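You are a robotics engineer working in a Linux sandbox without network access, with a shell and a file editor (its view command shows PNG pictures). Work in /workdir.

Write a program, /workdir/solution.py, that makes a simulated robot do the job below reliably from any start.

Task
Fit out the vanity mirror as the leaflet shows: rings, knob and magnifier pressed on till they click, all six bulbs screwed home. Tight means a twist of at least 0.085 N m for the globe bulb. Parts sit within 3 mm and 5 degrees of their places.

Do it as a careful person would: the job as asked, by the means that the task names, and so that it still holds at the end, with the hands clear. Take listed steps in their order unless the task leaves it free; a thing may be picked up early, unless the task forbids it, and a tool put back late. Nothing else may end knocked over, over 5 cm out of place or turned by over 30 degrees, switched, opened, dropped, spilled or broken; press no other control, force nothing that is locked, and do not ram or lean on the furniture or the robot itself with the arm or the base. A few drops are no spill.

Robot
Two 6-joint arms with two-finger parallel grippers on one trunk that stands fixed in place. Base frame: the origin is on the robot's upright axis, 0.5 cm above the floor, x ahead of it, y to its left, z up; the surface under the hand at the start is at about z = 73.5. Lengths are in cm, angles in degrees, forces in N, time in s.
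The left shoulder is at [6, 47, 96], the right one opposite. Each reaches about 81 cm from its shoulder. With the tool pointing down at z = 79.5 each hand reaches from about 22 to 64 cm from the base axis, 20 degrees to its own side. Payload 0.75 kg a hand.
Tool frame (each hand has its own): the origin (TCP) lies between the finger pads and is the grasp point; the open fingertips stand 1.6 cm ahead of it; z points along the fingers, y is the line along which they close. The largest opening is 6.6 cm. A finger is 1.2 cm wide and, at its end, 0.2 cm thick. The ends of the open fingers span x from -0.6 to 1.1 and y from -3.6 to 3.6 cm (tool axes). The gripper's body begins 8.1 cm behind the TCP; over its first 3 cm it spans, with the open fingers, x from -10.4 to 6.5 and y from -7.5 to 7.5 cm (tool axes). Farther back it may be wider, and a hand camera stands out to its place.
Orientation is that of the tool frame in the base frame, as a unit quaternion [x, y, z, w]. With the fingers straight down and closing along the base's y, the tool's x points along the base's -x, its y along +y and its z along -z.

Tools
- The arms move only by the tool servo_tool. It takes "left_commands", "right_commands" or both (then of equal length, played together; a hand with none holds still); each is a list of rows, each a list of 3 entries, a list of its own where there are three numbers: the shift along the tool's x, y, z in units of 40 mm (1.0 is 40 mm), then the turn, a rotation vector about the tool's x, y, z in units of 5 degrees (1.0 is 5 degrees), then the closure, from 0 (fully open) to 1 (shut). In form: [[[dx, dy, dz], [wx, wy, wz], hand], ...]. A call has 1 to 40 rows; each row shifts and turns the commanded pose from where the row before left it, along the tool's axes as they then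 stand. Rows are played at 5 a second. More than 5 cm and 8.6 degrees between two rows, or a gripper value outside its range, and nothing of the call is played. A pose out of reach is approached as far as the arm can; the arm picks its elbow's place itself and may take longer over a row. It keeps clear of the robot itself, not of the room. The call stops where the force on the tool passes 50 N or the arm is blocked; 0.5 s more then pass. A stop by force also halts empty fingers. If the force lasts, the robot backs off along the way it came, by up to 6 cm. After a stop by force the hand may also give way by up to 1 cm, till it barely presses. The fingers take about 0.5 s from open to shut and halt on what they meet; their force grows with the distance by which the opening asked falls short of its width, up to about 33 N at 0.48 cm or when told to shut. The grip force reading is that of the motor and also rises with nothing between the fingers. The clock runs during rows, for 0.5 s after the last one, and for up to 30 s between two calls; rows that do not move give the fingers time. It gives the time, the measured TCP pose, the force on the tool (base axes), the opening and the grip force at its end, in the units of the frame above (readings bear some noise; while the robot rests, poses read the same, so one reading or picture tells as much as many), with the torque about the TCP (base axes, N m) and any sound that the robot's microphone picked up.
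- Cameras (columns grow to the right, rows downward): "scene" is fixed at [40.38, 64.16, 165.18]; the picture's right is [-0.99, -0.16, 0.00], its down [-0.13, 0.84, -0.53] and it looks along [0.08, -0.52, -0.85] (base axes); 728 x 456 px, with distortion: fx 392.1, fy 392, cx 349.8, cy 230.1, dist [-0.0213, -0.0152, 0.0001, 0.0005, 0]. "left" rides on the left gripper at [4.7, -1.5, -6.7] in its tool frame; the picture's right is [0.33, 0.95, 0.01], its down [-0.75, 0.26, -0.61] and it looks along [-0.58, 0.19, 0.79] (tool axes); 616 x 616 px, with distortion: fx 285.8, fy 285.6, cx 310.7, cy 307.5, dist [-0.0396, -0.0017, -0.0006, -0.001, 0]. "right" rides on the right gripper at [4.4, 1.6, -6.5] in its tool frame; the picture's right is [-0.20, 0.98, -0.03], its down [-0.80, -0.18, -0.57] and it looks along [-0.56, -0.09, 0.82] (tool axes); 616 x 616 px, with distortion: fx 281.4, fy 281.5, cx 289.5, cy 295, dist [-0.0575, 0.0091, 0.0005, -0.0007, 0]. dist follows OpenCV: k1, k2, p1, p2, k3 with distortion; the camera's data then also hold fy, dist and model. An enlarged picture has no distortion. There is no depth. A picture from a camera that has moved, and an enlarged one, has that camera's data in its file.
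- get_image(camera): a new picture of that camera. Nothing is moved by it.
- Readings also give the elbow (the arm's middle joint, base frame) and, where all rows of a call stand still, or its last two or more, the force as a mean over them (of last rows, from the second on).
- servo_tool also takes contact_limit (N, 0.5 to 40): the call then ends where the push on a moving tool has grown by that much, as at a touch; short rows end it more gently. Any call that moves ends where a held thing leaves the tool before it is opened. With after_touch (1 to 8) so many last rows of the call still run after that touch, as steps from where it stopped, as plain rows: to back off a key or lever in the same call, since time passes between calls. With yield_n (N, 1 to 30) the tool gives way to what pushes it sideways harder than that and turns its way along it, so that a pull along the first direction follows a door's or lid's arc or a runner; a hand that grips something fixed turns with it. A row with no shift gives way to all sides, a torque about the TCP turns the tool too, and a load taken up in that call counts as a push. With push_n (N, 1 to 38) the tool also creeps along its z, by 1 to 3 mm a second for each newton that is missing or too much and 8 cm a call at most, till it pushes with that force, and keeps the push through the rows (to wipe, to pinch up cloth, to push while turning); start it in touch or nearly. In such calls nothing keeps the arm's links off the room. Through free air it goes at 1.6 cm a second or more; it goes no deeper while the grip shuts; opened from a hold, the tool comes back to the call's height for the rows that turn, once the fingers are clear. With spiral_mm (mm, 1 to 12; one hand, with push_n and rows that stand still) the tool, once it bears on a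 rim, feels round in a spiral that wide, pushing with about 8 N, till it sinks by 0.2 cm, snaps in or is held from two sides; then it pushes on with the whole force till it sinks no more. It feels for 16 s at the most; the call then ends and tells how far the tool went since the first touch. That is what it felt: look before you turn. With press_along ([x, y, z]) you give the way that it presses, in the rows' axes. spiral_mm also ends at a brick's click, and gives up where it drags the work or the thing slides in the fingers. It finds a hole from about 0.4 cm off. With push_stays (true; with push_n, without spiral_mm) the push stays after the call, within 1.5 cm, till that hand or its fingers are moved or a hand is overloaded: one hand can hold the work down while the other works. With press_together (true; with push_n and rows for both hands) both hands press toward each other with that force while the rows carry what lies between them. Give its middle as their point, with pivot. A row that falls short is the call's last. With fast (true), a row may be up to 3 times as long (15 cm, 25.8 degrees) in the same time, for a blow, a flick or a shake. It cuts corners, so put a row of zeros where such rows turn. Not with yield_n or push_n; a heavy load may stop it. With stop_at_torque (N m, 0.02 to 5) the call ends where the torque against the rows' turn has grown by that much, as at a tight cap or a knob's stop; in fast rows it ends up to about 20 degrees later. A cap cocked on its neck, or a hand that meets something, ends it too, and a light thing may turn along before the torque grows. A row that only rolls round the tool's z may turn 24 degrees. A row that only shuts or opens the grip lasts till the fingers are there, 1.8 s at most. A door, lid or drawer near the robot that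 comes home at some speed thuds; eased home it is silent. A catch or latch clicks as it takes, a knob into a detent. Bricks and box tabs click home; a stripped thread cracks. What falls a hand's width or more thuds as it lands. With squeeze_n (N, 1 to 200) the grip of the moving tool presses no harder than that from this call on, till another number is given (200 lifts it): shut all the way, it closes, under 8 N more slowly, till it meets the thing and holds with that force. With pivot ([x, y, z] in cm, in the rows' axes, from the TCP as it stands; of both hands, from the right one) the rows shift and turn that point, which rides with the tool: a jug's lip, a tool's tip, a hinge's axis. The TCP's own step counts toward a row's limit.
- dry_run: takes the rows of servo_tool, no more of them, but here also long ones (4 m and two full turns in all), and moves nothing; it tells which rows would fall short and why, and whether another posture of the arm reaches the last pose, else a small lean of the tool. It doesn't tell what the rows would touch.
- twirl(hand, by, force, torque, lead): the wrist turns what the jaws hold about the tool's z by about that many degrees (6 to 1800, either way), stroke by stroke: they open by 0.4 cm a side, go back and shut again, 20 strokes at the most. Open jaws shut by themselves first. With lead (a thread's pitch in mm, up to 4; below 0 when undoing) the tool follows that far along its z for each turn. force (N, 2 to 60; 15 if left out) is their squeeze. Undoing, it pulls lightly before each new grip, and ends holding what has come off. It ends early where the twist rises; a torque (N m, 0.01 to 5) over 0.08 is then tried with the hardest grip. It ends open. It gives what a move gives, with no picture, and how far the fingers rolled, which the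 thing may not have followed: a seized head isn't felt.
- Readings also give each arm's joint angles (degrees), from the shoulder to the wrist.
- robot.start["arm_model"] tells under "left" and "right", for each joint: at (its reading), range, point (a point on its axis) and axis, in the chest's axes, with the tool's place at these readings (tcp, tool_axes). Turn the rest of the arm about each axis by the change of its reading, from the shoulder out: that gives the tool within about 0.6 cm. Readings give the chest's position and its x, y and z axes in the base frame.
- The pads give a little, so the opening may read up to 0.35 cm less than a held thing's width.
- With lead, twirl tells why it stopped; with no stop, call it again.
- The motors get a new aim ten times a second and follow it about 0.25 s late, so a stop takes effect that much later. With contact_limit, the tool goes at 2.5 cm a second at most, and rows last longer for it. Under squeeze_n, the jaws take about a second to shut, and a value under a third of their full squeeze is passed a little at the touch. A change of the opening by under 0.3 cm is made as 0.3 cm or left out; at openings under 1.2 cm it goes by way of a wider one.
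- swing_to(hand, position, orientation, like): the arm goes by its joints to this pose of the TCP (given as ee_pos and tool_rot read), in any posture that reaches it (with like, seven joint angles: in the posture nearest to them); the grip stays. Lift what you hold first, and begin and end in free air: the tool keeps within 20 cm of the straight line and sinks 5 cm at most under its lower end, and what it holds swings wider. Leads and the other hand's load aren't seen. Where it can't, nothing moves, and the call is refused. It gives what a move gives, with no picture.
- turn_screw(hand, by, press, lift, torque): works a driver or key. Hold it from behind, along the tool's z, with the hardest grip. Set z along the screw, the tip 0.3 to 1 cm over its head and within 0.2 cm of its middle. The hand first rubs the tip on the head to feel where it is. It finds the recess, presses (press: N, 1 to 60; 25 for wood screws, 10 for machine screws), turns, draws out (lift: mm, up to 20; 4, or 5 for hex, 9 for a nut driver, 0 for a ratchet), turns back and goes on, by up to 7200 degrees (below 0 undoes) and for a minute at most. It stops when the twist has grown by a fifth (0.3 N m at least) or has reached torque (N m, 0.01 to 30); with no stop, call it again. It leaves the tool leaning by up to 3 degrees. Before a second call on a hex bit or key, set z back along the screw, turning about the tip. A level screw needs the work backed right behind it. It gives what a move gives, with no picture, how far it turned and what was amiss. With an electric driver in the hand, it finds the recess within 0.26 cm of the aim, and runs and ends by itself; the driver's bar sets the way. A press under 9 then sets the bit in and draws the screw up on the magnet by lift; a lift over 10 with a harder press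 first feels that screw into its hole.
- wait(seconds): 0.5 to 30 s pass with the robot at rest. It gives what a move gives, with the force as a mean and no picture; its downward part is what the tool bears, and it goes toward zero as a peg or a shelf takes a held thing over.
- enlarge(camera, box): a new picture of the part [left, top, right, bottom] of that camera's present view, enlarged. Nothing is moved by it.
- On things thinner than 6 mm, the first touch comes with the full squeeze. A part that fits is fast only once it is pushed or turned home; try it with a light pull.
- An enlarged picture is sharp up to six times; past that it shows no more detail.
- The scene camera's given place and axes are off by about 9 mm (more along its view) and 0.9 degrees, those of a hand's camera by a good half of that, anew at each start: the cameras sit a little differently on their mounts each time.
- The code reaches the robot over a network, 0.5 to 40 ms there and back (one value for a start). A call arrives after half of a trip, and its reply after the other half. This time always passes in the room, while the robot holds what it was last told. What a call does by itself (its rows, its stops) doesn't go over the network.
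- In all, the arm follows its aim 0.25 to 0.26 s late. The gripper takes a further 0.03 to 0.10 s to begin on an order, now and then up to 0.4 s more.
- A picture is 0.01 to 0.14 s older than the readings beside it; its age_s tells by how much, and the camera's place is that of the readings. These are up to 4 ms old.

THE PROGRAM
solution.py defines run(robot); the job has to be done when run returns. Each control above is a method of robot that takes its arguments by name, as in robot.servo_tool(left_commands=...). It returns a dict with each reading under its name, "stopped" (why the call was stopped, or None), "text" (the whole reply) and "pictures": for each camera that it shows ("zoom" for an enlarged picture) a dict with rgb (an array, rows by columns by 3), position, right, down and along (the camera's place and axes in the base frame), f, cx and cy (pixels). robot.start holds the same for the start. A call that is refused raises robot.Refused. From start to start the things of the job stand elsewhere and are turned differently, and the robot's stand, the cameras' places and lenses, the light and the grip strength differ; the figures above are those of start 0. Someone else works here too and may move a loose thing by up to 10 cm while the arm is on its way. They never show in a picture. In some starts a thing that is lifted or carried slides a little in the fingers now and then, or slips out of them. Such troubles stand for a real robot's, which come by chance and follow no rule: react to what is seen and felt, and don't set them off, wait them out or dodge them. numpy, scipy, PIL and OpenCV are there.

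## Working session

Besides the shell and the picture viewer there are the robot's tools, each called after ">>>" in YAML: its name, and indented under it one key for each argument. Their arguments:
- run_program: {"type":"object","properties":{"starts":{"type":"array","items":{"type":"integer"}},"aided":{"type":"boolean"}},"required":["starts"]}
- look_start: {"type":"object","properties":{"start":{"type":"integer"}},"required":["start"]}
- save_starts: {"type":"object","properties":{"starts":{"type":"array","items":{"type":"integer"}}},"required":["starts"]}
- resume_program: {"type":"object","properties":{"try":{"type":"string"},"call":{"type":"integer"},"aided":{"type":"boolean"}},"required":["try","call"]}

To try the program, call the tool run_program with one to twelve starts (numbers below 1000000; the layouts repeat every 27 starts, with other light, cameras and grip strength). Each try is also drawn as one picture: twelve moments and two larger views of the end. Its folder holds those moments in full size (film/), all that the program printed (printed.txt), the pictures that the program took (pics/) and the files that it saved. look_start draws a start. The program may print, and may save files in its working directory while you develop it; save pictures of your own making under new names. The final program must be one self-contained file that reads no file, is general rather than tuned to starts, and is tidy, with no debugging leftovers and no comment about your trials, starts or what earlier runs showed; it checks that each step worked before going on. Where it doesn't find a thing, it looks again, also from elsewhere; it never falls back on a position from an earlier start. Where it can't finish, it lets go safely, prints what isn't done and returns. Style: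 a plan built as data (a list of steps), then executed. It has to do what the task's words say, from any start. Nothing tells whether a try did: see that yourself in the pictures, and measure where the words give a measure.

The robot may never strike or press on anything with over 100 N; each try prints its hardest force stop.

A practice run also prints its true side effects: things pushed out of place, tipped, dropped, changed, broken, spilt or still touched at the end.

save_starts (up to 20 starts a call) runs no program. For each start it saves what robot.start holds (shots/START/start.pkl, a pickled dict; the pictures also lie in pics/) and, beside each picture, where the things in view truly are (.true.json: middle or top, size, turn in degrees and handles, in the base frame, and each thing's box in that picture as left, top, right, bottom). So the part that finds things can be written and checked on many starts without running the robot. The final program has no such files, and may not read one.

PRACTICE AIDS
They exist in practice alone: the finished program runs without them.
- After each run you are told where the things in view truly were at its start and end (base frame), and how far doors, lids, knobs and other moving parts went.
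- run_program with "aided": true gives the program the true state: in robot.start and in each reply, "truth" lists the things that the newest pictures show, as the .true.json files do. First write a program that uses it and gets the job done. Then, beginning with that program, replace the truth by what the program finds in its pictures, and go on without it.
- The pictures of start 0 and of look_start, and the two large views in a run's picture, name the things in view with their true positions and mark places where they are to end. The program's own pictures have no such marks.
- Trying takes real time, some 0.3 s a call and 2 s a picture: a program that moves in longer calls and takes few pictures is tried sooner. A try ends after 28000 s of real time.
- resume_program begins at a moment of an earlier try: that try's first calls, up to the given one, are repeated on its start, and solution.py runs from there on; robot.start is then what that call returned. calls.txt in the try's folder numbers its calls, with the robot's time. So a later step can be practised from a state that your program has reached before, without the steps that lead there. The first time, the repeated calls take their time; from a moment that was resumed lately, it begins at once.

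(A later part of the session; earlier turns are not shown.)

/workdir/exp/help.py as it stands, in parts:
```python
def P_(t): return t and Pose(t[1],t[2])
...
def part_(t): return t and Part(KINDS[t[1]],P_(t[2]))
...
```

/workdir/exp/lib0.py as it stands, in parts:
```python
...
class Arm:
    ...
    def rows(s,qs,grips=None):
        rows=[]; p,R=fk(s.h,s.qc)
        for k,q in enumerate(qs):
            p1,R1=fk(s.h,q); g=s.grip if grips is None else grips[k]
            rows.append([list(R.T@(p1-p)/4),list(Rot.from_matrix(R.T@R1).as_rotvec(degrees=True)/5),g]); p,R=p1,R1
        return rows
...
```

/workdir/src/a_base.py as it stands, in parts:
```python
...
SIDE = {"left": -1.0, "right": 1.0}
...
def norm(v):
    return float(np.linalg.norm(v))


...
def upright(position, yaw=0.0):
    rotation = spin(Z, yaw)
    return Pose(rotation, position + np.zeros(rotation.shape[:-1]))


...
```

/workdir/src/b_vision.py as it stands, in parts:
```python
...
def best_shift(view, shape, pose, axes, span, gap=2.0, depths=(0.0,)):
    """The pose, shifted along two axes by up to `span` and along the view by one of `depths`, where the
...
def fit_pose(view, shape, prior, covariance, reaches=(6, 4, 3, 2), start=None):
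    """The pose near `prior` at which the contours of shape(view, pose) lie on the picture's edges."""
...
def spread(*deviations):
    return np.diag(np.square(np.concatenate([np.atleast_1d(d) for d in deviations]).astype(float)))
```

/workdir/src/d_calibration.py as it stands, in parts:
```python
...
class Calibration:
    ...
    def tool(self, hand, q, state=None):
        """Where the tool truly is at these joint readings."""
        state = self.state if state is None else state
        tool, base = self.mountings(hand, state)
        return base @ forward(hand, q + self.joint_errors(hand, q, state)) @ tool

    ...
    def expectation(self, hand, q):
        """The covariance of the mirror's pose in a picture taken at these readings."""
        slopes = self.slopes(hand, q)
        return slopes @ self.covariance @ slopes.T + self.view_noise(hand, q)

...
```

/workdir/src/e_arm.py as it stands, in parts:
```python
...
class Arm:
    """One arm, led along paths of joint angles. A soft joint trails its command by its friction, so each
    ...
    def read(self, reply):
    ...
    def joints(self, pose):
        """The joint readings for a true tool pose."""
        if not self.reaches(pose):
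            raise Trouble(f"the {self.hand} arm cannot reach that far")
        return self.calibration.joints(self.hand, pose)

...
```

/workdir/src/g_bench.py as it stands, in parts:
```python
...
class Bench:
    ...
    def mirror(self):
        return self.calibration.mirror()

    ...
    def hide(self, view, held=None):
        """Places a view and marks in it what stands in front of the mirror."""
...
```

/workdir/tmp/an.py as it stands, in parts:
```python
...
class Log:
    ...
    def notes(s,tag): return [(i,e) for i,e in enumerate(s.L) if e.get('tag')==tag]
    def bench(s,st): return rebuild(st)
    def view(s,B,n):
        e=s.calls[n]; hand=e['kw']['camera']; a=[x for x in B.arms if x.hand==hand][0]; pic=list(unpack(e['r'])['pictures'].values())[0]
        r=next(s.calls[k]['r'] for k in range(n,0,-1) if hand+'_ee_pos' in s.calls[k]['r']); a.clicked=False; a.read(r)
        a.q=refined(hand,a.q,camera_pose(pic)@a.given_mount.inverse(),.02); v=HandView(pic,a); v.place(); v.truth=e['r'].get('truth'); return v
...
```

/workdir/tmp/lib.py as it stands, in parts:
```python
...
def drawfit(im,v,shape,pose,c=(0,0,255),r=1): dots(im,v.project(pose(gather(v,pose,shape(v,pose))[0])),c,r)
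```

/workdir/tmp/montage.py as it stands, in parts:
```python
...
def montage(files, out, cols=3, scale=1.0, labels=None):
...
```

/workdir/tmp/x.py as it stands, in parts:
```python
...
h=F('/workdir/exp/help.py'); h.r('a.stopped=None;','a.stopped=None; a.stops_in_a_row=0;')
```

>>> run_program:
  starts: [372,375,376,377,378,379,380,381,382,383,384,386]
  aided: true

```text
start 372: the program ran to its end; ended at 2674 s after 1472 calls; force stops 0; side effects: none; picture: runs/048_start372/film.png
truly, at the start (base frame, cm): vanity mirror middle [50.9, -2.1, 75.8], turned -8.0 degrees; trim ring middle [30.8, -22.7, 74.4], turned 22.0 degrees; trim ring middle [45.2, -36.7, 74.4], turned 76.0 degrees; trim ring middle [61.4, -27.3, 74.4], turned 29.0 degrees; trim ring middle [51.5, -42.6, 74.4], turned 95.0 degrees; trim ring middle [67.7, -35.6, 74.4], turned -56.0 degrees; trim ring middle [34.8, -39.8, 74.4], turned 6.0 degrees; globe bulb middle [63.0, 31.7, 75.4], turned 69.0 degrees; globe bulb middle [35.6, 32.9, 75.4], turned -23.0 degrees; globe bulb middle [64.5, 20.3, 75.4], turned 53.0 degrees; globe bulb middle [58.9, 16.8, 75.4], turned -85.0 degrees; globe bulb middle [56.7, 40.2, 75.3], turned -87.0 degrees; globe bulb middle [31.8, 20.4, 75.3], turned 92.0 degrees; dimmer knob middle [40.1, -27.8, 74.6], turned -58.0 degrees; magnifying mirror middle [55.3, -26.7, 74.5], turned 105.0 degrees; bulb rack middle [49.0, 25.8, 74.8], turned -96.0 degrees
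truly, at the end (base frame, cm): vanity mirror middle [50.6, -3.0, 75.8], turned -13.0 degrees; trim ring middle [62.0, -5.1, 77.0], turned -109.0 degrees; trim ring middle [37.5, -8.2, 77.0], turned 56.0 degrees; trim ring middle [60.1, -13.4, 77.0], turned 40.0 degrees; trim ring middle [63.9, 3.1, 77.0], turned 61.0 degrees; trim ring middle [41.3, 8.3, 77.0], turned -16.0 degrees; trim ring middle [39.4, 0.1, 77.0], turned -88.0 degrees; globe bulb middle [37.5, -8.2, 79.6], turned 60.0 degrees; globe bulb middle [63.9, 3.1, 79.6], turned 59.0 degrees; globe bulb middle [39.4, 0.1, 79.6], turned 103.0 degrees; globe bulb middle [41.3, 8.3, 79.6], turned 76.0 degrees; globe bulb middle [62.0, -5.1, 79.6], turned 56.0 degrees; globe bulb middle [60.1, -13.4, 79.6], turned 174.0 degrees; dimmer knob middle [52.3, -13.7, 77.2], turned 43.0 degrees; magnifying mirror middle [44.9, -12.0, 77.1], turned 161.0 degrees; bulb rack middle [49.0, 25.8, 74.8], turned -96.0 degrees
The mirror is fitted out.
calls 1472 pics 167 t 2674 cpu 70

start 375: the program ran to its end; ended at 1768 s after 998 calls; force stops 0; side effects: none; picture: runs/048_start375/film.png
truly, at the start (base frame, cm): vanity mirror middle [45.7, -4.5, 76.8], turned -96.0 degrees; trim ring middle [62.1, -15.8, 75.3], turned -175.0 degrees; trim ring middle [50.8, -32.0, 75.3], turned -121.0 degrees; trim ring middle [43.2, -34.9, 75.3], turned 148.0 degrees; trim ring middle [36.5, -23.8, 75.3], turned -150.0 degrees; trim ring middle [55.0, -41.1, 75.3], turned 70.0 degrees; trim ring middle [35.4, -41.8, 75.3], turned -162.0 degrees; globe bulb middle [33.3, 22.2, 76.3], turned -53.0 degrees; globe bulb middle [62.6, 17.9, 76.3], turned 129.0 degrees; globe bulb middle [44.7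, 36.8, 76.3], turned 103.0 degrees; globe bulb middle [37.0, 35.3, 76.3], turned -45.0 degrees; globe bulb middle [41.2, 13.9, 76.3], turned 102.0 degrees; globe bulb middle [60.3, 35.0, 76.3], turned 116.0 degrees; dimmer knob middle [41.6, -25.5, 75.5], turned -128.0 degrees; magnifying mirror middle [60.9, -24.4, 75.4], turned 109.0 degrees; bulb rack middle [48.0, 22.1, 75.7], turned -96.0 degrees
truly, at the end (base frame, cm): vanity mirror middle [45.3, -4.7, 76.8], turned -97.0 degrees; trim ring middle [52.9, -17.3, 77.9], turned -178.0 degrees; trim ring middle [47.2, 6.7, 77.9], turned 163.0 degrees; trim ring middle [44.5, -16.3, 77.9], turned -151.0 degrees; trim ring middle [38.7, 7.7, 77.9], turned -18.0 degrees; trim ring middle [55.6, 5.8, 77.9], turned 123.0 degrees; globe bulb middle [55.6, 5.8, 80.5], turned 16.0 degrees; globe bulb middle [47.2, 6.7, 80.5], turned -30.0 degrees; globe bulb middle [44.5, -16.3, 80.5], turned 43.0 degrees; globe bulb middle [38.7, 7.7, 80.5], turned -16.0 degrees; globe bulb middle [52.9, -17.3, 80.5], turned -154.0 degrees; dimmer knob middle [34.9, -7.5, 78.1], turned -54.0 degrees; magnifying mirror middle [35.8, -0.1, 78.0], turned -118.0 degrees; bulb rack middle [48.0, 22.1, 75.7], turned -96.0 degrees
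The mirror is fitted out.
calls 998 pics 152 t 1768 cpu 71

start 376: the program ran to its end; ended at 1770 s after 1015 calls; force stops 0; side effects: none; picture: runs/048_start376/film.png
truly, at the start (base frame, cm): vanity mirror middle [40.4, -5.3, 75.5], turned -96.0 degrees; trim ring middle [28.5, -30.4, 74.1], turned -8.0 degrees; trim ring middle [44.3, -31.1, 74.1], turned -152.0 degrees; trim ring middle [67.8, -24.5, 74.1], turned 77.0 degrees; trim ring middle [52.9, -34.0, 74.1], turned 2.0 degrees; trim ring middle [48.5, -38.6, 74.1], turned 32.0 degrees; trim ring middle [56.1, -25.2, 74.1], turned -147.0 degrees; globe bulb middle [30.5, 21.7, 75.0], turned -148.0 degrees; globe bulb middle [46.2, 28.3, 77.2], turned -1.0 degrees; globe bulb middle [72.9, 31.2, 75.1], turned -53.0 degrees; globe bulb middle [62.6, 13.6, 75.0], turned -45.0 degrees; globe bulb middle [42.6, 39.7, 75.0], turned 76.0 degrees; globe bulb middle [51.1, 14.5, 75.1], turned -117.0 degrees; dimmer knob middle [34.2, -48.3, 74.3], turned -93.0 degrees; magnifying mirror middle [55.7, -41.7, 74.2], turned 21.0 degrees; bulb rack middle [46.6, 24.8, 74.5], turned -83.0 degrees
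truly, at the end (base frame, cm): vanity mirror middle [40.1, -6.1, 75.5], turned -98.0 degrees; trim ring middle [50.5, 4.1, 76.7], turned -133.0 degrees; trim ring middle [30.6, -16.6, 76.7], turned -124.0 degrees; trim ring middle [33.7, 6.4, 76.7], turned 44.0 degrees; trim ring middle [39.0, -17.7, 76.7], turned -15.0 degrees; trim ring middle [47.4, -18.9, 76.7], turned 121.0 degrees; trim ring middle [42.1, 5.3, 76.7], turned 160.0 degrees; globe bulb middle [47.4, -18.9, 79.3], turned -152.0 degrees; globe bulb middle [39.0, -17.7, 79.3], turned 102.0 degrees; globe bulb middle [42.1, 5.3, 79.3], turned -62.0 degrees; globe bulb middle [33.7, 6.4, 79.3], turned -16.0 degrees; globe bulb middle [30.6, -16.6, 79.3], turned 15.0 degrees; globe bulb middle [50.5, 4.1, 79.3], turned -1.0 degrees; magnifying mirror middle [30.6, -1.3, 76.8], turned -110.0 degrees; bulb rack middle [46.4, 24.9, 74.5], turned -82.0 degrees
Setback: the knob is no longer where it was
The mirror is fitted out.
calls 1015 pics 170 t 1770 cpu 74

start 377: the program ran to its end; ended at 1963 s after 1150 calls; force stops 0; side effects: none; picture: runs/048_start377/film.png
truly, at the start (base frame, cm): vanity mirror middle [40.9, -5.1, 75.7], turned -100.0 degrees; trim ring middle [47.6, -48.1, 74.2], turned -49.0 degrees; trim ring middle [42.1, -40.9, 74.2], turned -41.0 degrees; trim ring middle [48.1, -34.4, 74.2], turned 124.0 degrees; trim ring middle [39.0, -30.5, 74.2], turned -153.0 degrees; trim ring middle [60.3, -41.4, 74.2], turned -171.0 degrees; trim ring middle [57.8, -16.3, 74.2], turned 44.0 degrees; globe bulb middle [58.2, 13.0, 75.1], turned -166.0 degrees; globe bulb middle [65.6, 20.6, 75.2], turned 150.0 degrees; globe bulb middle [60.4, -4.0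, 75.2], turned -33.0 degrees; globe bulb middle [28.3, 22.1, 75.2], turned -6.0 degrees; globe bulb middle [57.6, 22.9, 75.2], turned -179.0 degrees; globe bulb middle [30.3, 30.2, 75.1], turned -131.0 degrees; dimmer knob middle [34.4, -39.9, 74.4], turned -167.0 degrees; magnifying mirror middle [39.1, -54.8, 74.3], turned 60.0 degrees; bulb rack middle [42.6, 19.5, 74.6], turned -92.0 degrees
truly, at the end (base frame, cm): vanity mirror middle [39.7, -5.5, 75.7], turned -104.0 degrees; trim ring middle [51.3, 3.5, 76.8], turned -157.0 degrees; trim ring middle [37.4, -16.9, 76.8], turned 61.0 degrees; trim ring middle [29.1, -14.8, 76.8], turned 134.0 degrees; trim ring middle [45.6, -19.0, 76.8], turned -66.0 degrees; trim ring middle [43.0, 5.6, 76.8], turned -69.0 degrees; trim ring middle [34.8, 7.7, 76.8], turned 52.0 degrees; globe bulb middle [29.1, -14.8, 79.5], turned -15.0 degrees; globe bulb middle [34.8, 7.7, 79.5], turned -32.0 degrees; globe bulb middle [45.6, -19.0, 79.5], turned -142.0 degrees; globe bulb middle [51.3, 3.5, 79.5], turned -1.0 degrees; globe bulb middle [37.4, -16.9, 79.5], turned 45.0 degrees; globe bulb middle [43.0, 5.6, 79.5], turned -44.0 degrees; dimmer knob middle [29.0, -6.9, 77.1], turned 84.0 degrees; magnifying mirror middle [30.9, 0.3, 76.9], turned 55.0 degrees; bulb rack middle [42.6, 19.5, 74.6], turned -92.0 degrees
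Setback: the ring does not go on
Setback: the mirror is not where it was
The mirror is fitted out.
calls 1150 pics 217 t 1963 cpu 84

start 378: the program ran to its end; ended at 2161 s after 1243 calls; force stops 0; side effects: none; picture: runs/048_start378/film.png
truly, at the start (base frame, cm): 
truly, at the end (base frame, cm): 
Setback: the ring is no longer where it was
The mirror is fitted out.
calls 1243 pics 198 t 2161 cpu 81

start 379: the program ran to its end; ended at 2266 s after 1291 calls; force stops 0; side effects: none; picture: runs/048_start379/film.png
truly, at the start (base frame, cm): 
truly, at the end (base frame, cm): vanity mirror middle [52.2, 1.4, 76.7], turned 75.0 degrees; trim ring middle [40.5, -7.4, 77.9], turned -91.0 degrees; trim ring middle [46.6, 15.0, 77.9], turned -140.0 degrees; trim ring middle [48.7, -9.6, 77.9], turned -57.0 degrees; trim ring middle [63.0, 10.5, 77.9], turned 145.0 degrees; trim ring middle [56.8, -11.9, 77.9], turned 169.0 degrees; trim ring middle [54.8, 12.7, 77.9], turned -112.0 degrees; globe bulb middle [48.7, -9.6, 80.5], turned 36.0 degrees; globe bulb middle [46.6, 15.0, 80.5], turned -33.0 degrees; globe bulb middle [54.8, 12.7, 80.5], turned -5.0 degrees; globe bulb middle [40.5, -7.4, 80.5], turned 86.0 degrees; globe bulb middle [63.0, 10.5, 80.5], turned 15.0 degrees; globe bulb middle [56.8, -11.9, 80.5], turned 151.0 degrees; dimmer knob middle [62.9, 2.6, 78.1], turned 39.0 degrees; magnifying mirror middle [60.9, -4.6, 78.0], turned 8.0 degrees; bulb rack middle [46.6, 31.2, 75.7], turned 89.0 degrees
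The mirror is fitted out.
calls 1291 pics 186 t 2266 cpu 72

start 380: the program ran to its end; ended at 1806 s after 1046 calls; force stops 0; side effects: none; picture: runs/048_start380/film.png
truly, at the start (base frame, cm): vanity mirror middle [44.5, 5.1, 75.4], turned -96.0 degrees; trim ring middle [33.6, -28.3, 74.0], turned 1.0 degrees; trim ring middle [52.9, -20.6, 74.0], turned 144.0 degrees; trim ring middle [41.6, -22.2, 74.0], turned -48.0 degrees; trim ring middle [31.2, -23.0, 74.0], turned -98.0 degrees; trim ring middle [39.9, -32.8, 74.0], turned 118.0 degrees; trim ring middle [69.0, -24.3, 74.0], turned 109.0 degrees; globe bulb middle [30.8, 29.9, 74.9], turned 146.0 degrees; globe bulb middle [61.6, 49.2, 74.9], turned -34.0 degrees; globe bulb middle [38.5, 47.7, 74.9], turned -25.0 degrees; globe bulb middle [54.1, 23.7, 75.4], turned 11.0 degrees; globe bulb middle [62.4, 35.3, 74.9], turned 134.0 degrees; globe bulb middle [44.3, 26.1, 75.6], turned 160.0 degrees; dimmer knob middle [32.6, -12.9, 74.2], turned 141.0 degrees; magnifying mirror middle [53.6, -36.4, 74.1], turned 36.0 degrees; bulb rack middle [45.6, 33.9, 74.4], turned -95.0 degrees
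truly, at the end (base frame, cm): vanity mirror middle [43.6, 5.1, 75.4], turned -97.0 degrees; trim ring middle [45.5, 16.6, 76.6], turned -30.0 degrees; trim ring middle [51.2, -7.5, 76.6], turned -175.0 degrees; trim ring middle [53.9, 15.6, 76.6], turned -152.0 degrees; trim ring middle [42.8, -6.5, 76.6], turned -84.0 degrees; trim ring middle [34.3, -5.5, 76.6], turned 163.0 degrees; trim ring middle [37.0, 17.5, 76.6], turned 123.0 degrees; globe bulb middle [37.0, 17.5, 79.2], turned -15.0 degrees; globe bulb middle [51.2, -7.5, 79.2], turned 58.0 degrees; globe bulb middle [42.8, -6.5, 79.2], turned 88.0 degrees; globe bulb middle [53.9, 15.6, 79.2], turned -28.0 degrees; globe bulb middle [34.3, -5.5, 79.2], turned 105.0 degrees; globe bulb middle [45.5, 16.6, 79.2], turned 179.0 degrees; dimmer knob middle [33.2, 2.3, 76.8], turned 107.0 degrees; magnifying mirror middle [34.1, 9.7, 76.7], turned -131.0 degrees; bulb rack middle [45.6, 33.9, 74.4], turned -95.0 degrees
The mirror is fitted out.
calls 1046 pics 172 t 1806 cpu 68

start 381: the program ran to its end; ended at 1971 s after 1136 calls; force stops 0; side effects: none; picture: runs/048_start381/film.png
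truly, at the start (base frame, cm): vanity mirror middle [48.3, -8.1, 76.1], turned -97.0 degrees; trim ring middle [40.7, -26.0, 74.6], turned 63.0 degrees; trim ring middle [32.6, -28.9, 74.6], turned -176.0 degrees; trim ring middle [56.5, -27.7, 74.6], turned -94.0 degrees; trim ring middle [39.5, -46.1, 74.6], turned -30.0 degrees; trim ring middle [66.0, -24.1, 74.6], turned -138.0 degrees; trim ring middle [63.3, -34.0, 74.6], turned -143.0 degrees; globe bulb middle [68.7, 9.5, 75.6], turned 170.0 degrees; globe bulb middle [75.6, 21.7, 75.6], turned -152.0 degrees; globe bulb middle [45.7, 36.4, 75.6], turned -74.0 degrees; globe bulb middle [34.7, 22.9, 75.6], turned 66.0 degrees; globe bulb middle [40.2, 11.9, 75.6], turned -101.0 degrees; globe bulb middle [63.2, 14.9, 75.6], turned 167.0 degrees; dimmer knob middle [58.9, -36.0, 74.8], turned -62.0 degrees; magnifying mirror middle [56.2, -43.2, 74.7], turned -129.0 degrees; bulb rack middle [52.1, 20.9, 75.0], turned -94.0 degrees
truly, at the end (base frame, cm): vanity mirror middle [48.0, -7.6, 76.1], turned -95.0 degrees; trim ring middle [56.0, -19.9, 77.2], turned 112.0 degrees; trim ring middle [49.5, 4.0, 77.2], turned 96.0 degrees; trim ring middle [39.0, -18.4, 77.2], turned 30.0 degrees; trim ring middle [58.0, 3.2, 77.2], turned 168.0 degrees; trim ring middle [41.0, 4.7, 77.2], turned -62.0 degrees; trim ring middle [47.5, -19.2, 77.2], turned 113.0 degrees; globe bulb middle [56.0, -19.9, 79.8], turned -134.0 degrees; globe bulb middle [41.0, 4.7, 79.8], turned -2.0 degrees; globe bulb middle [58.0, 3.2, 79.8], turned 48.0 degrees; globe bulb middle [47.5, -19.2, 79.8], turned -177.0 degrees; globe bulb middle [49.5, 4.0, 79.8], turned -15.0 degrees; globe bulb middle [39.0, -18.4, 79.8],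 turned 112.0 degrees; dimmer knob middle [37.7, -10.7, 77.4], turned 120.0 degrees; magnifying mirror middle [38.4, -3.2, 77.3], turned 23.0 degrees; bulb rack middle [52.1, 20.5, 75.0], turned -97.0 degrees
Setback: the bulb has left the fingers
Setback: the bulb is no longer where it was
The mirror is fitted out.
calls 1136 pics 198 t 1971 cpu 81

start 382: the program ran to its end; ended at 1797 s after 1052 calls; force stops 0; side effects: none; picture: runs/048_start382/film.png
truly, at the start (base frame, cm): vanity mirror middle [47.1, 2.8, 76.2], turned -87.0 degrees; trim ring middle [46.9, -30.6, 74.7], turned 22.0 degrees; trim ring middle [57.2, -27.4, 74.7], turned 124.0 degrees; trim ring middle [52.7, -38.5, 74.7], turned 117.0 degrees; trim ring middle [65.6, -32.5, 74.7], turned 66.0 degrees; trim ring middle [36.5, -38.5, 74.7], turned 114.0 degrees; trim ring middle [30.8, -14.4, 74.7], turned -14.0 degrees; globe bulb middle [60.9, 22.2, 75.7], turned 89.0 degrees; globe bulb middle [50.9, 22.7, 75.7], turned 85.0 degrees; globe bulb middle [65.0, 32.0, 75.6], turned -30.0 degrees; globe bulb middle [44.4, 40.3, 75.7], turned -162.0 degrees; globe bulb middle [66.4, 10.0, 75.7], turned -8.0 degrees; globe bulb middle [30.4, 29.7, 75.6], turned -170.0 degrees; dimmer knob middle [33.4, -21.8, 75.0], turned 163.0 degrees; magnifying mirror middle [46.9, -20.4, 74.8], turned -26.0 degrees; bulb rack middle [45.7, 30.8, 75.1], turned 93.0 degrees
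truly, at the end (base frame, cm): vanity mirror middle [46.0, 2.5, 76.2], turned -86.0 degrees; trim ring middle [55.8, -8.4, 77.4], turned -178.0 degrees; trim ring middle [54.2, 14.7, 77.4], turned 126.0 degrees; trim ring middle [38.8, -9.6, 77.4], turned 152.0 degrees; trim ring middle [37.2, 13.5, 77.4], turned 136.0 degrees; trim ring middle [45.7, 14.1, 77.4], turned -82.0 degrees; trim ring middle [47.3, -9.0, 77.4], turned -10.0 degrees; globe bulb middle [37.2, 13.5, 80.0], turned 1.0 degrees; globe bulb middle [55.8, -8.4, 80.0], turned 165.0 degrees; globe bulb middle [54.2, 14.7, 80.0], turned -13.0 degrees; globe bulb middle [38.8, -9.6, 80.0], turned 93.0 degrees; globe bulb middle [47.3, -9.0, 80.0], turned 30.0 degrees; globe bulb middle [45.7, 14.1, 80.0], turned -25.0 degrees; dimmer knob middle [36.3, -2.2, 77.6], turned 179.0 degrees; magnifying mirror middle [35.8, 5.3, 77.5], turned 160.0 degrees; bulb rack middle [45.7, 30.8, 75.1], turned 93.0 degrees
Setback: the mirror is not where it was
The mirror is fitted out.
calls 1052 pics 182 t 1797 cpu 69

start 383: the program ran to its end; ended at 2080 s after 1210 calls; force stops 0; side effects: none; picture: runs/048_start383/film.png
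truly, at the start (base frame, cm): vanity mirror middle [43.3, 13.4, 77.0], turned 5.0 degrees; trim ring middle [56.1, -9.0, 75.5], turned 125.0 degrees; trim ring middle [49.4, -20.0, 75.5], turned -72.0 degrees; trim ring middle [43.6, -22.4, 75.5], turned 108.0 degrees; trim ring middle [39.5, -15.9, 75.5], turned -101.0 degrees; trim ring middle [56.8, -17.2, 75.5], turned 20.0 degrees; trim ring middle [62.6, -28.1, 75.5], turned 81.0 degrees; globe bulb middle [27.7, 36.6, 76.5], turned -155.0 degrees; globe bulb middle [28.9, 53.4, 76.5], turned 122.0 degrees; globe bulb middle [63.9, 37.6, 76.5], turned -162.0 degrees; globe bulb middle [37.6, 30.7, 76.4], turned -105.0 degrees; globe bulb middle [44.9, 53.7, 76.5], turned -49.0 degrees; globe bulb middle [65.5, 30.4, 76.4], turned 162.0 degrees; dimmer knob middle [46.6, -28.7, 75.7], turned -113.0 degrees; magnifying mirror middle [40.8, -4.6, 75.6], turned -50.0 degrees; bulb rack middle [42.6, 39.6, 75.9], turned -89.0 degrees
truly, at the end (base frame, cm): vanity mirror middle [42.8, 14.0, 77.0], turned 1.0 degrees; trim ring middle [31.1, 22.9, 78.1], turned -147.0 degrees; trim ring middle [54.3, 23.1, 78.1], turned 28.0 degrees; trim ring middle [54.4, 14.6, 78.1], turned -72.0 degrees; trim ring middle [54.5, 6.1, 78.1], turned 38.0 degrees; trim ring middle [31.3, 5.9, 78.1], turned 137.0 degrees; trim ring middle [31.2, 14.4, 78.1], turned 128.0 degrees; globe bulb middle [31.1, 22.9, 80.8], turned -15.0 degrees; globe bulb middle [54.4, 14.6, 80.8], turned -1.0 degrees; globe bulb middle [54.3, 23.1, 80.8], turned 4.0 degrees; globe bulb middle [54.5, 6.1, 80.8], turned 147.0 degrees; globe bulb middle [31.3, 5.9, 80.8], turned -62.0 degrees; globe bulb middle [31.2, 14.4, 80.8], turned -25.0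 degrees; dimmer knob middle [46.9, 4.0, 78.4], turned 78.0 degrees; magnifying mirror middle [39.4, 4.0, 78.2], turned 94.0 degrees; bulb rack middle [42.6, 39.6, 75.9], turned -89.0 degrees
Setback: the ring did not click
The mirror is fitted out.
calls 1210 pics 209 t 2080 cpu 82

start 384: the program ran to its end; ended at 1621 s after 927 calls; force stops 0; side effects: none; picture: runs/048_start384/film.png
truly, at the start (base frame, cm): vanity mirror middle [44.7, 4.1, 76.5], turned -83.0 degrees; trim ring middle [65.9, -8.1, 75.1], turned -158.0 degrees; trim ring middle [47.5, -33.3, 75.1], turned 174.0 degrees; trim ring middle [58.5, -17.8, 75.1], turned 6.0 degrees; trim ring middle [49.3, -17.4, 75.1], turned -103.0 degrees; trim ring middle [57.3, -26.7, 75.1], turned 111.0 degrees; trim ring middle [38.9, -19.8, 75.1], turned 80.0 degrees; globe bulb middle [47.8, 44.1, 76.0], turned 31.0 degrees; globe bulb middle [62.4, 29.3, 76.0], turned -161.0 degrees; globe bulb middle [28.2, 39.2, 76.0], turned 155.0 degrees; globe bulb middle [40.5, 42.9, 76.0], turned -90.0 degrees; globe bulb middle [25.1, 14.6, 76.0], turned -53.0 degrees; globe bulb middle [55.3, 45.7, 76.0], turned 80.0 degrees; dimmer knob middle [32.0, -27.6, 75.3], turned -109.0 degrees; magnifying mirror middle [35.1, -33.1, 75.2], turned -46.0 degrees; bulb rack middle [41.3, 31.1, 75.5], turned -83.0 degrees
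truly, at the end (base frame, cm): vanity mirror middle [43.5, 3.0, 76.5], turned -86.0 degrees; trim ring middle [53.3, -7.9, 77.7], turned -132.0 degrees; trim ring middle [36.3, -9.2, 77.7], turned 82.0 degrees; trim ring middle [34.6, 14.0, 77.7], turned 63.0 degrees; trim ring middle [43.1, 14.6, 77.7], turned 164.0 degrees; trim ring middle [51.6, 15.2, 77.7], turned 123.0 degrees; trim ring middle [44.8, -8.5, 77.7], turned -27.0 degrees; globe bulb middle [53.3, -7.9, 80.3], turned 43.0 degrees; globe bulb middle [36.3, -9.2, 80.3], turned 107.0 degrees; globe bulb middle [44.8, -8.5, 80.3], turned 29.0 degrees; globe bulb middle [43.1, 14.6, 80.3], turned -1.0 degrees; globe bulb middle [34.6, 14.0, 80.3], turned -14.0 degrees; globe bulb middle [51.6, 15.2, 80.3], turned -16.0 degrees; dimmer knob middle [33.8, -1.7, 77.9], turned 147.0 degrees; magnifying mirror middle [33.2, 5.8, 77.8], turned 72.0 degrees; bulb rack middle [41.3, 31.1, 75.5], turned -83.0 degrees
The mirror is fitted out.
calls 927 pics 152 t 1621 cpu 62

start 386: the program ran to its end; ended at 1726 s after 987 calls; force stops 0; side effects: none; picture: runs/048_start386/film.png
truly, at the start (base frame, cm): vanity mirror middle [45.7, 7.4, 76.9], turned -87.0 degrees; trim ring middle [69.3, -22.5, 75.5], turned 160.0 degrees; trim ring middle [50.0, -16.1, 75.5], turned 26.0 degrees; trim ring middle [37.2, -13.8, 75.5], turned 145.0 degrees; trim ring middle [63.8, -19.9, 75.5], turned -163.0 degrees; trim ring middle [46.0, -30.9, 75.5], turned 158.0 degrees; trim ring middle [32.7, -27.9, 75.5], turned -20.0 degrees; globe bulb middle [68.5, 33.4, 76.3], turned 12.0 degrees; globe bulb middle [29.6, 27.3, 76.3], turned 115.0 degrees; globe bulb middle [35.3, 52.4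, 76.4], turned 87.0 degrees; globe bulb middle [58.6, 47.4, 76.3], turned -69.0 degrees; globe bulb middle [31.1, 38.3, 76.4], turned -8.0 degrees; globe bulb middle [29.5, 43.9, 76.4], turned 137.0 degrees; dimmer knob middle [28.3, 5.5, 75.7], turned -116.0 degrees; magnifying mirror middle [64.1, 6.6, 75.6], turned -77.0 degrees; bulb rack middle [44.1, 35.9, 75.9], turned -89.0 degrees
truly, at the end (base frame, cm): vanity mirror middle [45.1, 7.0, 76.9], turned -87.0 degrees; trim ring middle [36.6, 18.2, 78.1], turned 179.0 degrees; trim ring middle [46.2, -4.6, 78.1], turned -79.0 degrees; trim ring middle [37.7, -4.9, 78.1], turned -141.0 degrees; trim ring middle [45.1, 18.6, 78.1], turned 168.0 degrees; trim ring middle [54.7, -4.2, 78.1], turned 69.0 degrees; trim ring middle [53.6, 19.0, 78.1], turned 40.0 degrees; globe bulb middle [45.1, 18.6, 80.7], turned -44.0 degrees; globe bulb middle [37.7, -4.9, 80.7], turned 105.0 degrees; globe bulb middle [54.7, -4.2, 80.7], turned 33.0 degrees; globe bulb middle [53.6, 19.0, 80.7], turned 1.0 degrees; globe bulb middle [36.6, 18.2, 80.7], turned -15.0 degrees; globe bulb middle [46.2, -4.6, 80.7], turned 89.0 degrees; dimmer knob middle [35.3, 2.6, 78.3], turned -72.0 degrees; magnifying mirror middle [35.0, 10.1, 78.2], turned -3.0 degrees; bulb rack middle [44.1, 35.9, 75.9], turned -89.0 degrees
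The mirror is fitted out.
calls 987 pics 159 t 1726 cpu 62
```

```bash
cd /workdir
cp -r src bak/src_ctx9a; for s in 377 382 383; do python tmp/an.py 048_start$s 0 2000 > tmp/tr_$s.txt; done; grep -n '!\|recover' tmp/tr_377.txt tmp/tr_382.txt tmp/tr_383.txt | cut -c1-100; grep -B3 '!sight' tmp/tr_377.txt tmp/tr_382.txt | cut -c1-110
cat > tmp/tw.py <<'E'
NOSHOW=1
exec(open('/workdir/tmp/an.py').read())
T=[];A=[]
for d in sorted(sum((glob.glob(f'/workdir/runs/{r}_*') for r in sys.argv[1:]),[])):
    G=Log(d)
    for i,e in G.notes('<screw'):
        t=next(x for x in G.L[i::-1] if x.get('tag')=='<tighten'); R=next(x for x in G.L[i::-1] if x.get('tag')=='<screwing_pose')['result'][1]; h=next(x for x in G.L[i::-1] if x.get('tag')=='<bulb_height')
        T.append((-R[2,2]*t['result'],h['result']))
print(len(T),np.percentile(T,[0,5,50,95,100],axis=0).T.round(3).tolist())
E
python tmp/tw.py 047 048
```

```text
tmp/tr_377.txt:157:355   recover
tmp/tr_377.txt:223:586 !sight_mirror the mirror is not where it was
tmp/tr_377.txt:224:586 !bulb_height the mirror is not where it was
tmp/tr_377.txt:225:586 !screw the mirror is not where it was
tmp/tr_377.txt:226:586   recover
tmp/tr_382.txt:261:758 !sight_mirror the mirror is not where it was
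tmp/tr_382.txt:262:758 !screw the mirror is not where it was
tmp/tr_382.txt:263:758   recover
tmp/tr_383.txt:81:219 !press the ring did not click
tmp/tr_383.txt:82:219   recover
tmp/tr_377.txt-564   bulb_height 4.632 0.94
tmp/tr_377.txt-580   tighten 0.17 0.94
tmp/tr_377.txt-586  mirror False 0.20 158 [0. 0. 0. 0.]
tmp/tr_377.txt:586 !sight_mirror the mirror is not where it was
--
tmp/tr_382.txt-751  load 0.83 71 [ 0.02 -0.01 -0.02 -0.14 -1.09  0.03] w3.69
tmp/tr_382.txt-754  screw left lean 8 [np.float64(-168.0), np.float64(168.0)]
tmp/tr_382.txt-758  mirror False 0.18 130 [0. 0. 0. 0.]
tmp/tr_382.txt:758 !sight_mirror the mirror is not where it was
138 [[0.179, 0.191, 0.317, 0.523, 0.631], [4.377, 4.524, 4.585, 4.619, 4.669]]
```

```bash
cd /workdir; grep -il crack tmp/tr_*.txt; for s in 363 365 366 367 369 370 371 374; do python tmp/an.py 047_start$s 0 2000 > tmp/tr_$s.txt; done;  for s in 375 376 378 379 380 381 384 386; do python tmp/an.py 048_start$s 0 2000 > tmp/tr_$s.txt; done; grep -il crack tmp/tr_*.txt; grep -B6 "bulb_height 4\.[34]" tmp/tr_3[678]?.txt | cut -c1-90 | grep -v stopped | head -30; sed -n 112,157p tmp/tr_377.txt | cut -c1-80 | head -24; cat tmp/v2.py | cut -c1-220
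```

```text
tmp/tr_363.txt-734  mirror True 0.97 392 [ 0.02 -0.06 -0.   -0.29]
tmp/tr_363.txt-734   bulb_height 4.829 0.88
tmp/tr_363.txt-745  mirror True 0.97 392 [-0.11 -0.05 -0.   -0.38]
tmp/tr_363.txt-745   bulb_height 4.614 0.92
tmp/tr_363.txt-760   tighten 0.54 0.92
tmp/tr_363.txt-767  mirror True 0.97 398 [-0.09  0.01  0.   -0.31]
tmp/tr_363.txt:767   bulb_height 4.495 0.92
--
tmp/tr_370.txt-694   bulb_height 4.575 0.86
tmp/tr_370.txt-710   tighten 0.07 0.86
tmp/tr_370.txt-716  mirror True 0.91 370 [ 0.   -0.01  0.    0.  ]
tmp/tr_370.txt-716   bulb_height 4.544 0.88
tmp/tr_370.txt-728   tighten 0.439 0.88
tmp/tr_370.txt-734  mirror True 0.92 371 [-0.03 -0.    0.   -0.1 ]
tmp/tr_370.txt:734   bulb_height 4.497 0.88
--
tmp/tr_370.txt-888   tighten 0.099 0.86
tmp/tr_370.txt-894  mirror True 0.95 345 [ 0.    0.   -0.    0.01]
tmp/tr_370.txt-894   bulb_height 4.583 0.86
tmp/tr_370.txt-906   tighten 0.379 0.86
tmp/tr_370.txt-912  mirror True 0.94 349 [ 0.01 -0.02  0.   -0.06]
tmp/tr_370.txt:912   bulb_height 4.384 0.86
tmp/tr_370.txt-921   tighten 0.419 0.86
tmp/tr_370.txt-927  mirror True 0.94 349 [-0.03  0.05  0.   -0.02]
tmp/tr_370.txt:927   bulb_height 4.377 0.86
--
tmp/tr_374.txt-985  mirror True 0.83 385 [-0.02  0.01 -0.    0.02]
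tmp/tr_374.txt-985   bulb_height 4.753 0.84
tmp/tr_374.txt-996  mirror True 0.82 383 [ 0.   -0.03  0.    0.08]
tmp/tr_374.txt-996   bulb_height 4.573 0.80
289  load 0.90 122 [ 0.01  0.   -0.01  0.    0.05 -0.02] w3.65
292  mirror True 0.85 336 [ 0.    0.   -0.   -0.01]
292  load 0.91 124 [-0.    0.    0.   -0.02 -0.08 -0.02] w3.65
296  mirror True 0.89 365 [-0.  0.  0.  0.]
296  load 0.94 127 [-0.01  0.    0.01 -0.05 -0.1  -0.  ] w3.65
298  mirror True 0.84 328 [-0.01 -0.    0.   -0.01]
298  load 0.84 114 [ 0.   -0.   -0.01 -0.02  0.09 -0.02] w3.65
301  mirror True 0.87 346 [-0.02  0.01 -0.    0.02]
301  load 0.91 124 [ 0.   -0.   -0.01  0.07 -0.04  0.04] w3.65
305  mirror True 0.91 373 [-0.    0.    0.   -0.01]
305  load 0.93 127 [-0.    0.    0.01 -0.03 -0.03 -0.  ] w3.65
307  mirror True 0.83 321 [ 0. -0. -0. -0.]
307  load 0.92 126 [ 0.   -0.   -0.01  0.01  0.01 -0.03] w3.65
310  mirror True 0.86 339 [-0.01 -0.01  0.    0.03]
310  load 0.90 124 [-0.    0.   -0.   -0.06 -0.36 -0.02] w3.65
314  mirror True 0.90 363 [ 0.    0.    0.   -0.01]
314  load 0.93 127 [-0.01  0.    0.01 -0.11 -0.1   0.01] w3.65
316  mirror True 0.83 328 [ 0.01 -0.01  0.   -0.01]
316  load 0.93 128 [ 0.01  0.   -0.02 -0.01  0.19  0.01] w3.65
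319  mirror True 0.86 348 [-0.01 -0.    0.    0.  ]
319  load 0.90 124 [-0.   -0.    0.   -0.06 -0.12 -0.01] w3.65
323  mirror True 0.90 371 [ 0.01  0.    0.   -0.  ]
323  load 0.94 128 [-0.01  0.    0.01 -0.09 -0.13 -0.01] w3.65
325  mirror True 0.86 335 [ 0. -0. -0. -0.]
NOSHOW=1
exec(open('/workdir/tmp/an.py').read())
# crops around the load: v2.py run:n ...
ims=[];Gs={}
for a in sys.argv[1:]:
    run,n=a.split(':'); n=int(n); G=Gs[run]=Gs.get(run) or Log(run); n=G.lastpic(n)
    st=[e for e in G.L if e['call']=='note' and e.get('state') and e['n']==n and e['tag'][0]=='<'][:3][-1]
    B=G.bench(st['state']); v=G.view(B,n); B.hide(v,v.arm.carried()); c=v.project(v.arm.pose([.4,0,1.8])).astype(int); s=2.2; h=110
    im=cv2.resize(bgr(v),None,fx=s,fy=s,interpolation=cv2.INTER_CUBIC); pr=v.project; 
    def dr(P,col): dots(im,(pr(P)+.5)*s-.5,col,1)
    dr(B.mirror(gather(v,B.mirror,B.mirror_contours(v,B.mirror))[0]),(0,0,255)); v.place()
    for peg,r in((THIN_PEG,.3),(THICK_PEG,.45)): dr(B.mirror(peg+lathe((r,0),(r-.1,1),count=12)),(0,255,0))
    if v.arm.load: P=v.arm.carried().pose; dr(P(gather(v,P,v.arm.load.kind.contours(v,P))[0]),(255,128,0))
    ims.append(im[max(int((c[1]-h)*s),0):int((c[1]+h)*s),int((c[0]-h)*s):int((c[0]+h)*s)])
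montage(ims,'tmp/m0.png',3,1,sys.argv[1:])
```

```bash
cd /workdir; cat > tmp/x.py <<'E'
NOSHOW=1
exec(open('/workdir/tmp/an.py').read())
G=Log('048_start377')
for i,e in G.notes('<follow'):
    if not 265<e['n']<356: continue
    st=next(x for x in G.L[i::-1] if x.get('state')); B=G.bench(st['state']); po=next(x for x in G.L[i::-1] if x.get('tag')=='>put_on'); seat=B.mirror(po['args'][2][2]); t=e['args'][0]
    if not t[4]: continue
    ld=part_(t[4]); P=B.calibration.tool(t[1],t[2]); off=(P@ld.pose).p-seat; goal=P_(next(x for x in G.L[i::-1] if x.get('tag')=='>line')['args'][1])
    if off[2]<2.5: print(e['n'],t[1][0],off,((goal@ld.pose).p-seat)[:2],(t[2]-B.calibration.joints(t[1],goal)))
print(t[2])
ims=[]
for r,n in(('048_start377',586),('048_start382',758)):
    G=Log(r); B=G.bench([e for e in G.L if e.get('state') and e['n']==n][0]['state']); v=G.view(B,n); B.hide(v); im=bgr(v); drawfit(im,v,B.mirror_contours,B.mirror); ims.append(im)
    print(fit_pose(v,B.mirror_contours,B.mirror,spread([.2]*3,[.5]*3),(8,6,4,3,2,2)).support)
montage(ims,'tmp/m0.png',2,.8,['377','382'])
E
rm -f tmp/m0.png; python tmp/x.py
```

```text
272 r [  8.34 -46.61   2.12] [  8.77 -46.17] [-0.07  1.47 -0.19 -1.03  0.54  0.25]
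281 r [-0.61  0.26  1.57] [0. 0.] [ 0.56 -0.6   0.25  0.06  0.59 -0.11]
290 r [-0.36  0.59  1.75] [ 0.2  -0.12] [ 0.6  -0.54 -0.05  0.52 -0.18  0.2 ]
299 r [-0.32  0.24  1.57] [ 0.2 -0.2] [ 0.47 -0.69  0.53  0.41 -0.23  0.13]
308 r [-0.39  0.46  1.69] [ 0.2 -0.2] [ 0.59 -0.49 -0.07  0.54 -0.06  0.12]
317 r [-0.35  0.18  1.76] [ 0.2 -0.2] [ 0.45 -0.85  0.43  0.48  0.21 -0.02]
326 r [-0.44  0.34  1.6 ] [ 0.2 -0.2] [ 0.58 -0.7   0.51  0.5  -0.25  0.18]
335 r [-0.45  0.43  1.59] [ 0.2 -0.2] [ 0.59 -0.21 -0.48  0.64  0.38  0.06]
344 r [-0.39  0.31  1.54] [ 0.2 -0.2] [ 0.56 -0.27 -0.3   0.4   0.37  0.1 ]
353 r [-0.39  0.31  1.57] [ 0.2 -0.2] [ 0.57 -0.52  0.18  0.37  0.01  0.07]
[  55.4    61.44   33.01   -0.7    71.39 -165.01]
0.25608732157850544
0.7068965517241382
```

View /workdir/tmp/m0.png

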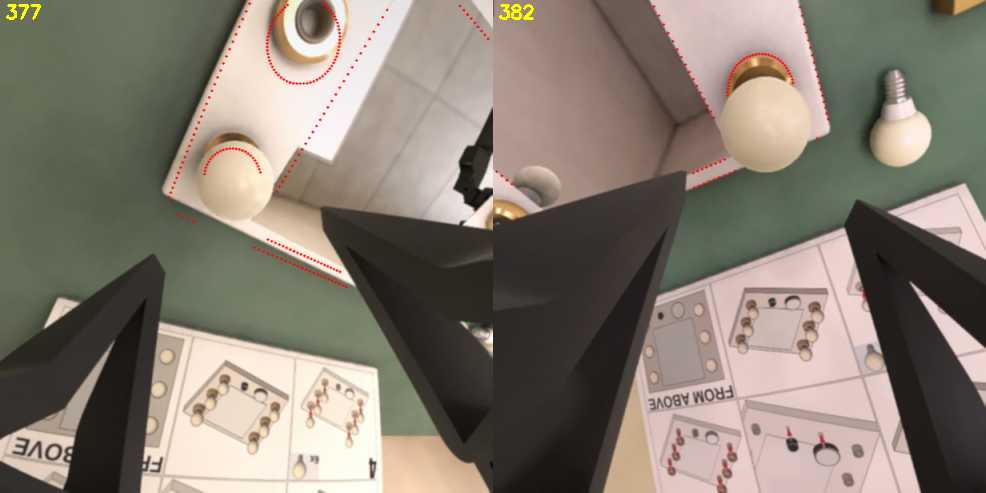

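```bash
cd /workdir; cat > tmp/x.py <<'E'
NOSHOW=1
exec(open('/workdir/tmp/an.py').read())
G=Log('048_start377')
for i,e in G.notes('<follow'):
    if 272<e['n']<291: t=e['args'][0]; print(e['n'],round(t[2][0],2),round(t[3][0],2),t[11][0],t[8][:,0],end=' | ')
print()
for r,n in(('048_start377',586),('048_start382',758)):
    G=Log(r); B=G.bench([e for e in G.L if e.get('state') and e['n']==n][0]['state']); v=G.view(B,n); B.hide(v); E=B.mirror; sh=B.mirror_contours
    doubt=B.calibration.expectation(v.arm.hand,v.q); loose=9*doubt+spread(1.,1.,0,0,0,4.)
    for reach in (0,.5,1.2,2.):
      for yaw in (0,-3,3):
        s=best_shift(v,sh,E@upright(np.zeros(3),yaw),[X,Y],reach,3.) if reach else E@upright(np.zeros(3),yaw)
        print(reach,yaw,(s.p-E.p)[:2].round(1),[round(fit_pose(v,sh,E,loose,w,s).support,2) for w in((18,14,10,8,6,4,3,2,2),(8,6,4,3,2,2))],end='; ')
    print()
E
python tmp/x.py | sed 's/np.float64//g'; grep -n "def best_shift" -A16 src/b_vision.py; grep -n "def contrast" -A18 src/b_vision.py
```

```text
274 7.89 7.82 -1.0 [0.15 0.46] | 275 55.71 55.73 1.0 [0.07 0.43] | 277 55.97 56.01 -1.0 [0.07 0.43] | 279 56.08 55.89 -1.0 [0.07 0.43] | 281 56.0 55.87 -1.0 [0.07 0.43] | 282 55.85 55.87 -1.0 [0.07 0.43] | 284 55.86 55.61 -1.0 [0.07 0.43] | 286 55.74 55.61 -1.0 [0.07 0.43] | 288 55.72 55.57 -1.0 [0.07 0.43] | 290 55.72 55.55 -1.0 [0.07 0.43] | 
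0 0 [0. 0.] [0.61, 0.24]; 0 -3 [0. 0.] [0.71, 0.61]; 0 3 [0. 0.] [0.4, 0.1]; 0.5 0 [-0.5 -0.3] [0.7, 0.56]; 0.5 -3 [-0.3  0. ] [0.73, 0.75]; 0.5 3 [-0.5 -0.3] [0.63, 0.23]; 1.2 0 [-0.9 -0.2] [0.71, 0.72]; 1.2 -3 [-0.3  0. ] [0.71, 0.76]; 1.2 3 [-1.  -0.7] [0.64, 0.28]; 2.0 0 [-0.8 -0.2] [0.71, 0.59]; 2.0 -3 [-0.3  0. ] [0.73, 0.75]; 2.0 3 [-1.  -0.7] [0.59, 0.3]; 
0 0 [0. 0.] [0.67, 0.67]; 0 -3 [0. 0.] [0.71, 0.36]; 0 3 [0. 0.] [0.67, 0.31]; 0.5 0 [0. 0.] [0.67, 0.67]; 0.5 -3 [-0.5  0.4] [0.68, 0.69]; 0.5 3 [ 0.5 -0.4] [0.68, 0.84]; 1.2 0 [0. 0.] [0.67, 0.67]; 1.2 -3 [-0.5  0.4] [0.68, 0.69]; 1.2 3 [ 0.4 -0.5] [0.69, 0.84]; 2.0 0 [0. 0.] [0.67, 0.67]; 2.0 -3 [-0.5  0.4] [0.68, 0.69]; 2.0 3 [ 0.5 -0.4] [0.68, 0.84]; 
173:def best_shift(view, shape, pose, axes, span, gap=2.0, depths=(0.0,)):
174-    """The pose, shifted along two axes by up to `span` and along the view by one of `depths`, where the
175-    contours match best."""
176-    scale = view.pixels_per_cm(pose.p)
177-    marks = np.linspace(-span, span, 2 * int(np.clip(span * scale / gap, 1, 16)) + 1)
178-    shifts = np.stack(np.meshgrid(marks, marks), -1).reshape(-1, 2) @ np.asarray(axes)
179-    shifts = np.concatenate([shifts + depth * unit(pose.p - view.pose.p) for depth in depths])
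180-    gap = max(gap, (marks[1] - marks[0]) * scale)
181-    return pose.shifted(shifts[contrast(view, shape, pose, shifts, gap).argmax()])
182-
183-
184-@dataclass
185-class Fit:
186-    pose: Pose
187-    covariance: np.ndarray
188-    support: float
189-    matches: int
161:def contrast(view, shape, pose, shifts, gap=2.0):
162-    """How well the shape's contours match the picture, for each of many small shifts of its pose."""
163-    points, normals, channel, weight = gather(view, pose, shape(view, pose))
164-    if len(points) < 8:
165-        return np.zeros(len(shifts))
166-    keep = np.linspace(0, len(points) - 1, min(len(points), 160)).astype(int)
167-    uv = view.project(pose(points[keep])[None] + shifts[:, None])
168-    step = view.sample(uv + gap * normals[keep]) - view.sample(uv - gap * normals[keep])
169-    rise = rise_of(step, channel[keep]) * np.where(channel[keep].any(-1), 1.0, 0.5)
170-    return (np.tanh(rise / 25.0) * view.shows(uv)) @ weight[keep] / weight[keep].sum()
171-
172-
173-def best_shift(view, shape, pose, axes, span, gap=2.0, depths=(0.0,)):
174-    """The pose, shifted along two axes by up to `span` and along the view by one of `depths`, where the
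175-    contours match best."""
176-    scale = view.pixels_per_cm(pose.p)
177-    marks = np.linspace(-span, span, 2 * int(np.clip(span * scale / gap, 1, 16)) + 1)
178-    shifts = np.stack(np.meshgrid(marks, marks), -1).reshape(-1, 2) @ np.asarray(axes)
179-    shifts = np.concatenate([shifts + depth * unit(pose.p - view.pose.p) for depth in depths])
```

```bash
cd /workdir; cat > tmp/ld.py <<'E'
NOSHOW=1
exec(open('/workdir/tmp/an.py').read())
import os
if not os.path.exists('tmp/ld.pkl'):
  D=[]
  for d in sorted(glob.glob('runs/04[678]_*')):
    G=Log(d); rows={'left':0,'right':0}; ev=[]
    for e in G.L:
        if e['call']=='swing_to': rows[e['kw']['hand']]=0
        elif e['call']=='servo_tool':
            h='left' if 'left_commands' in e['kw'] else 'right'; rows[h]+=sum(norm(r[0])*4+norm(r[1]) for r in e['kw'][h+'_commands'])+1000*bool(e['r'].get('stopped'))
        elif e.get('tag')=='>follow': t0=e['args'][0]
        elif e.get('tag')=='<follow' and e['result']:
            t=e['args'][0]
            if np.any(t[8]!=t0[8]): ev.append((t[1],rows[t[1]],t[11],t[11]*(t[2]-t0[2])>.3,t[3]-t[2]))
    D.append(ev)
  pickle.dump(D,open('tmp/ld.pkl','wb'))
D=pickle.load(open('tmp/ld.pkl','rb'))
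def test(limit,g=.6,g2=.2,far=0.):
    E=[[] for _ in range(6)]
    for ev in D:
        L={h:Arm.USUAL_LEADS.copy() for h in SIDE}
        for h,n,way,slid,lead in ev:
            err=lead-np.where(way>0,L[h][0],L[h][1])
            if n<25: [E[j].append(err[j]) for j in np.flatnonzero(slid)]
            L[h]+=slid*err*np.where(way==[[1.],[-1.]],g,g2)*(1 if n<limit else far)
    print(limit,g,g2,far,np.array([np.sqrt(np.mean(np.square(e))) for e in E]).round(3).tolist(),np.array([np.percentile(np.abs(e),99) for e in E]))
test(1e9); test(100); test(40); test(25); test(40,.3,.1); test(40,.3,0); test(40,.15,0); test(100,.3,0); test(40,.3,0,.2)
E
python tmp/ld.py
```

```text
1000000000.0 0.6 0.2 0.0 [0.152, 0.376, 0.494, 0.285, 0.353, 0.304] [0.43 1.23 1.54 0.86 1.   0.85]
100 0.6 0.2 0.0 [0.142, 0.377, 0.484, 0.283, 0.351, 0.299] [0.4  1.35 1.47 0.87 0.99 0.84]
40 0.6 0.2 0.0 [0.121, 0.37, 0.469, 0.311, 0.351, 0.297] [0.36 1.23 1.45 0.88 0.98 0.87]
25 0.6 0.2 0.0 [0.107, 0.352, 0.466, 0.31, 0.349, 0.295] [0.31 1.05 1.43 0.9  0.98 0.91]
40 0.3 0.1 0.0 [0.107, 0.351, 0.427, 0.293, 0.322, 0.273] [0.31 1.12 1.35 0.82 0.91 0.77]
40 0.3 0 0.0 [0.107, 0.354, 0.429, 0.294, 0.322, 0.272] [0.32 1.15 1.35 0.84 0.92 0.78]
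40 0.15 0 0.0 [0.102, 0.356, 0.413, 0.288, 0.311, 0.264] [0.3  1.08 1.29 0.82 0.86 0.78]
100 0.3 0 0.0 [0.117, 0.362, 0.435, 0.278, 0.322, 0.273] [0.33 1.17 1.4  0.78 0.91 0.78]
40 0.3 0 0.2 [0.105, 0.354, 0.427, 0.287, 0.32, 0.27] [0.3  1.14 1.37 0.82 0.92 0.77]
```

```bash
cd /workdir; sed -i '$d' tmp/ld.py; echo 'test(1e9,.15,0); test(1e9,.08,0); test(0,0,0); test(25,.15,0); test(25,.2,0)' >> tmp/ld.py; python tmp/ld.py
```

```text
1000000000.0 0.15 0 0.0 [0.11, 0.377, 0.418, 0.277, 0.311, 0.267] [0.31 1.15 1.37 0.8  0.89 0.79]
1000000000.0 0.08 0 0.0 [0.104, 0.388, 0.409, 0.279, 0.307, 0.262] [0.29 1.15 1.34 0.8  0.88 0.79]
0 0 0 0.0 [0.103, 0.457, 0.404, 0.294, 0.317, 0.262] [0.28 1.23 1.3  0.8  0.88 0.77]
25 0.15 0 0.0 [0.099, 0.35, 0.412, 0.288, 0.311, 0.264] [0.27 1.02 1.3  0.82 0.85 0.77]
25 0.2 0 0.0 [0.099, 0.346, 0.417, 0.29, 0.314, 0.266] [0.28 1.05 1.34 0.83 0.86 0.77]
```

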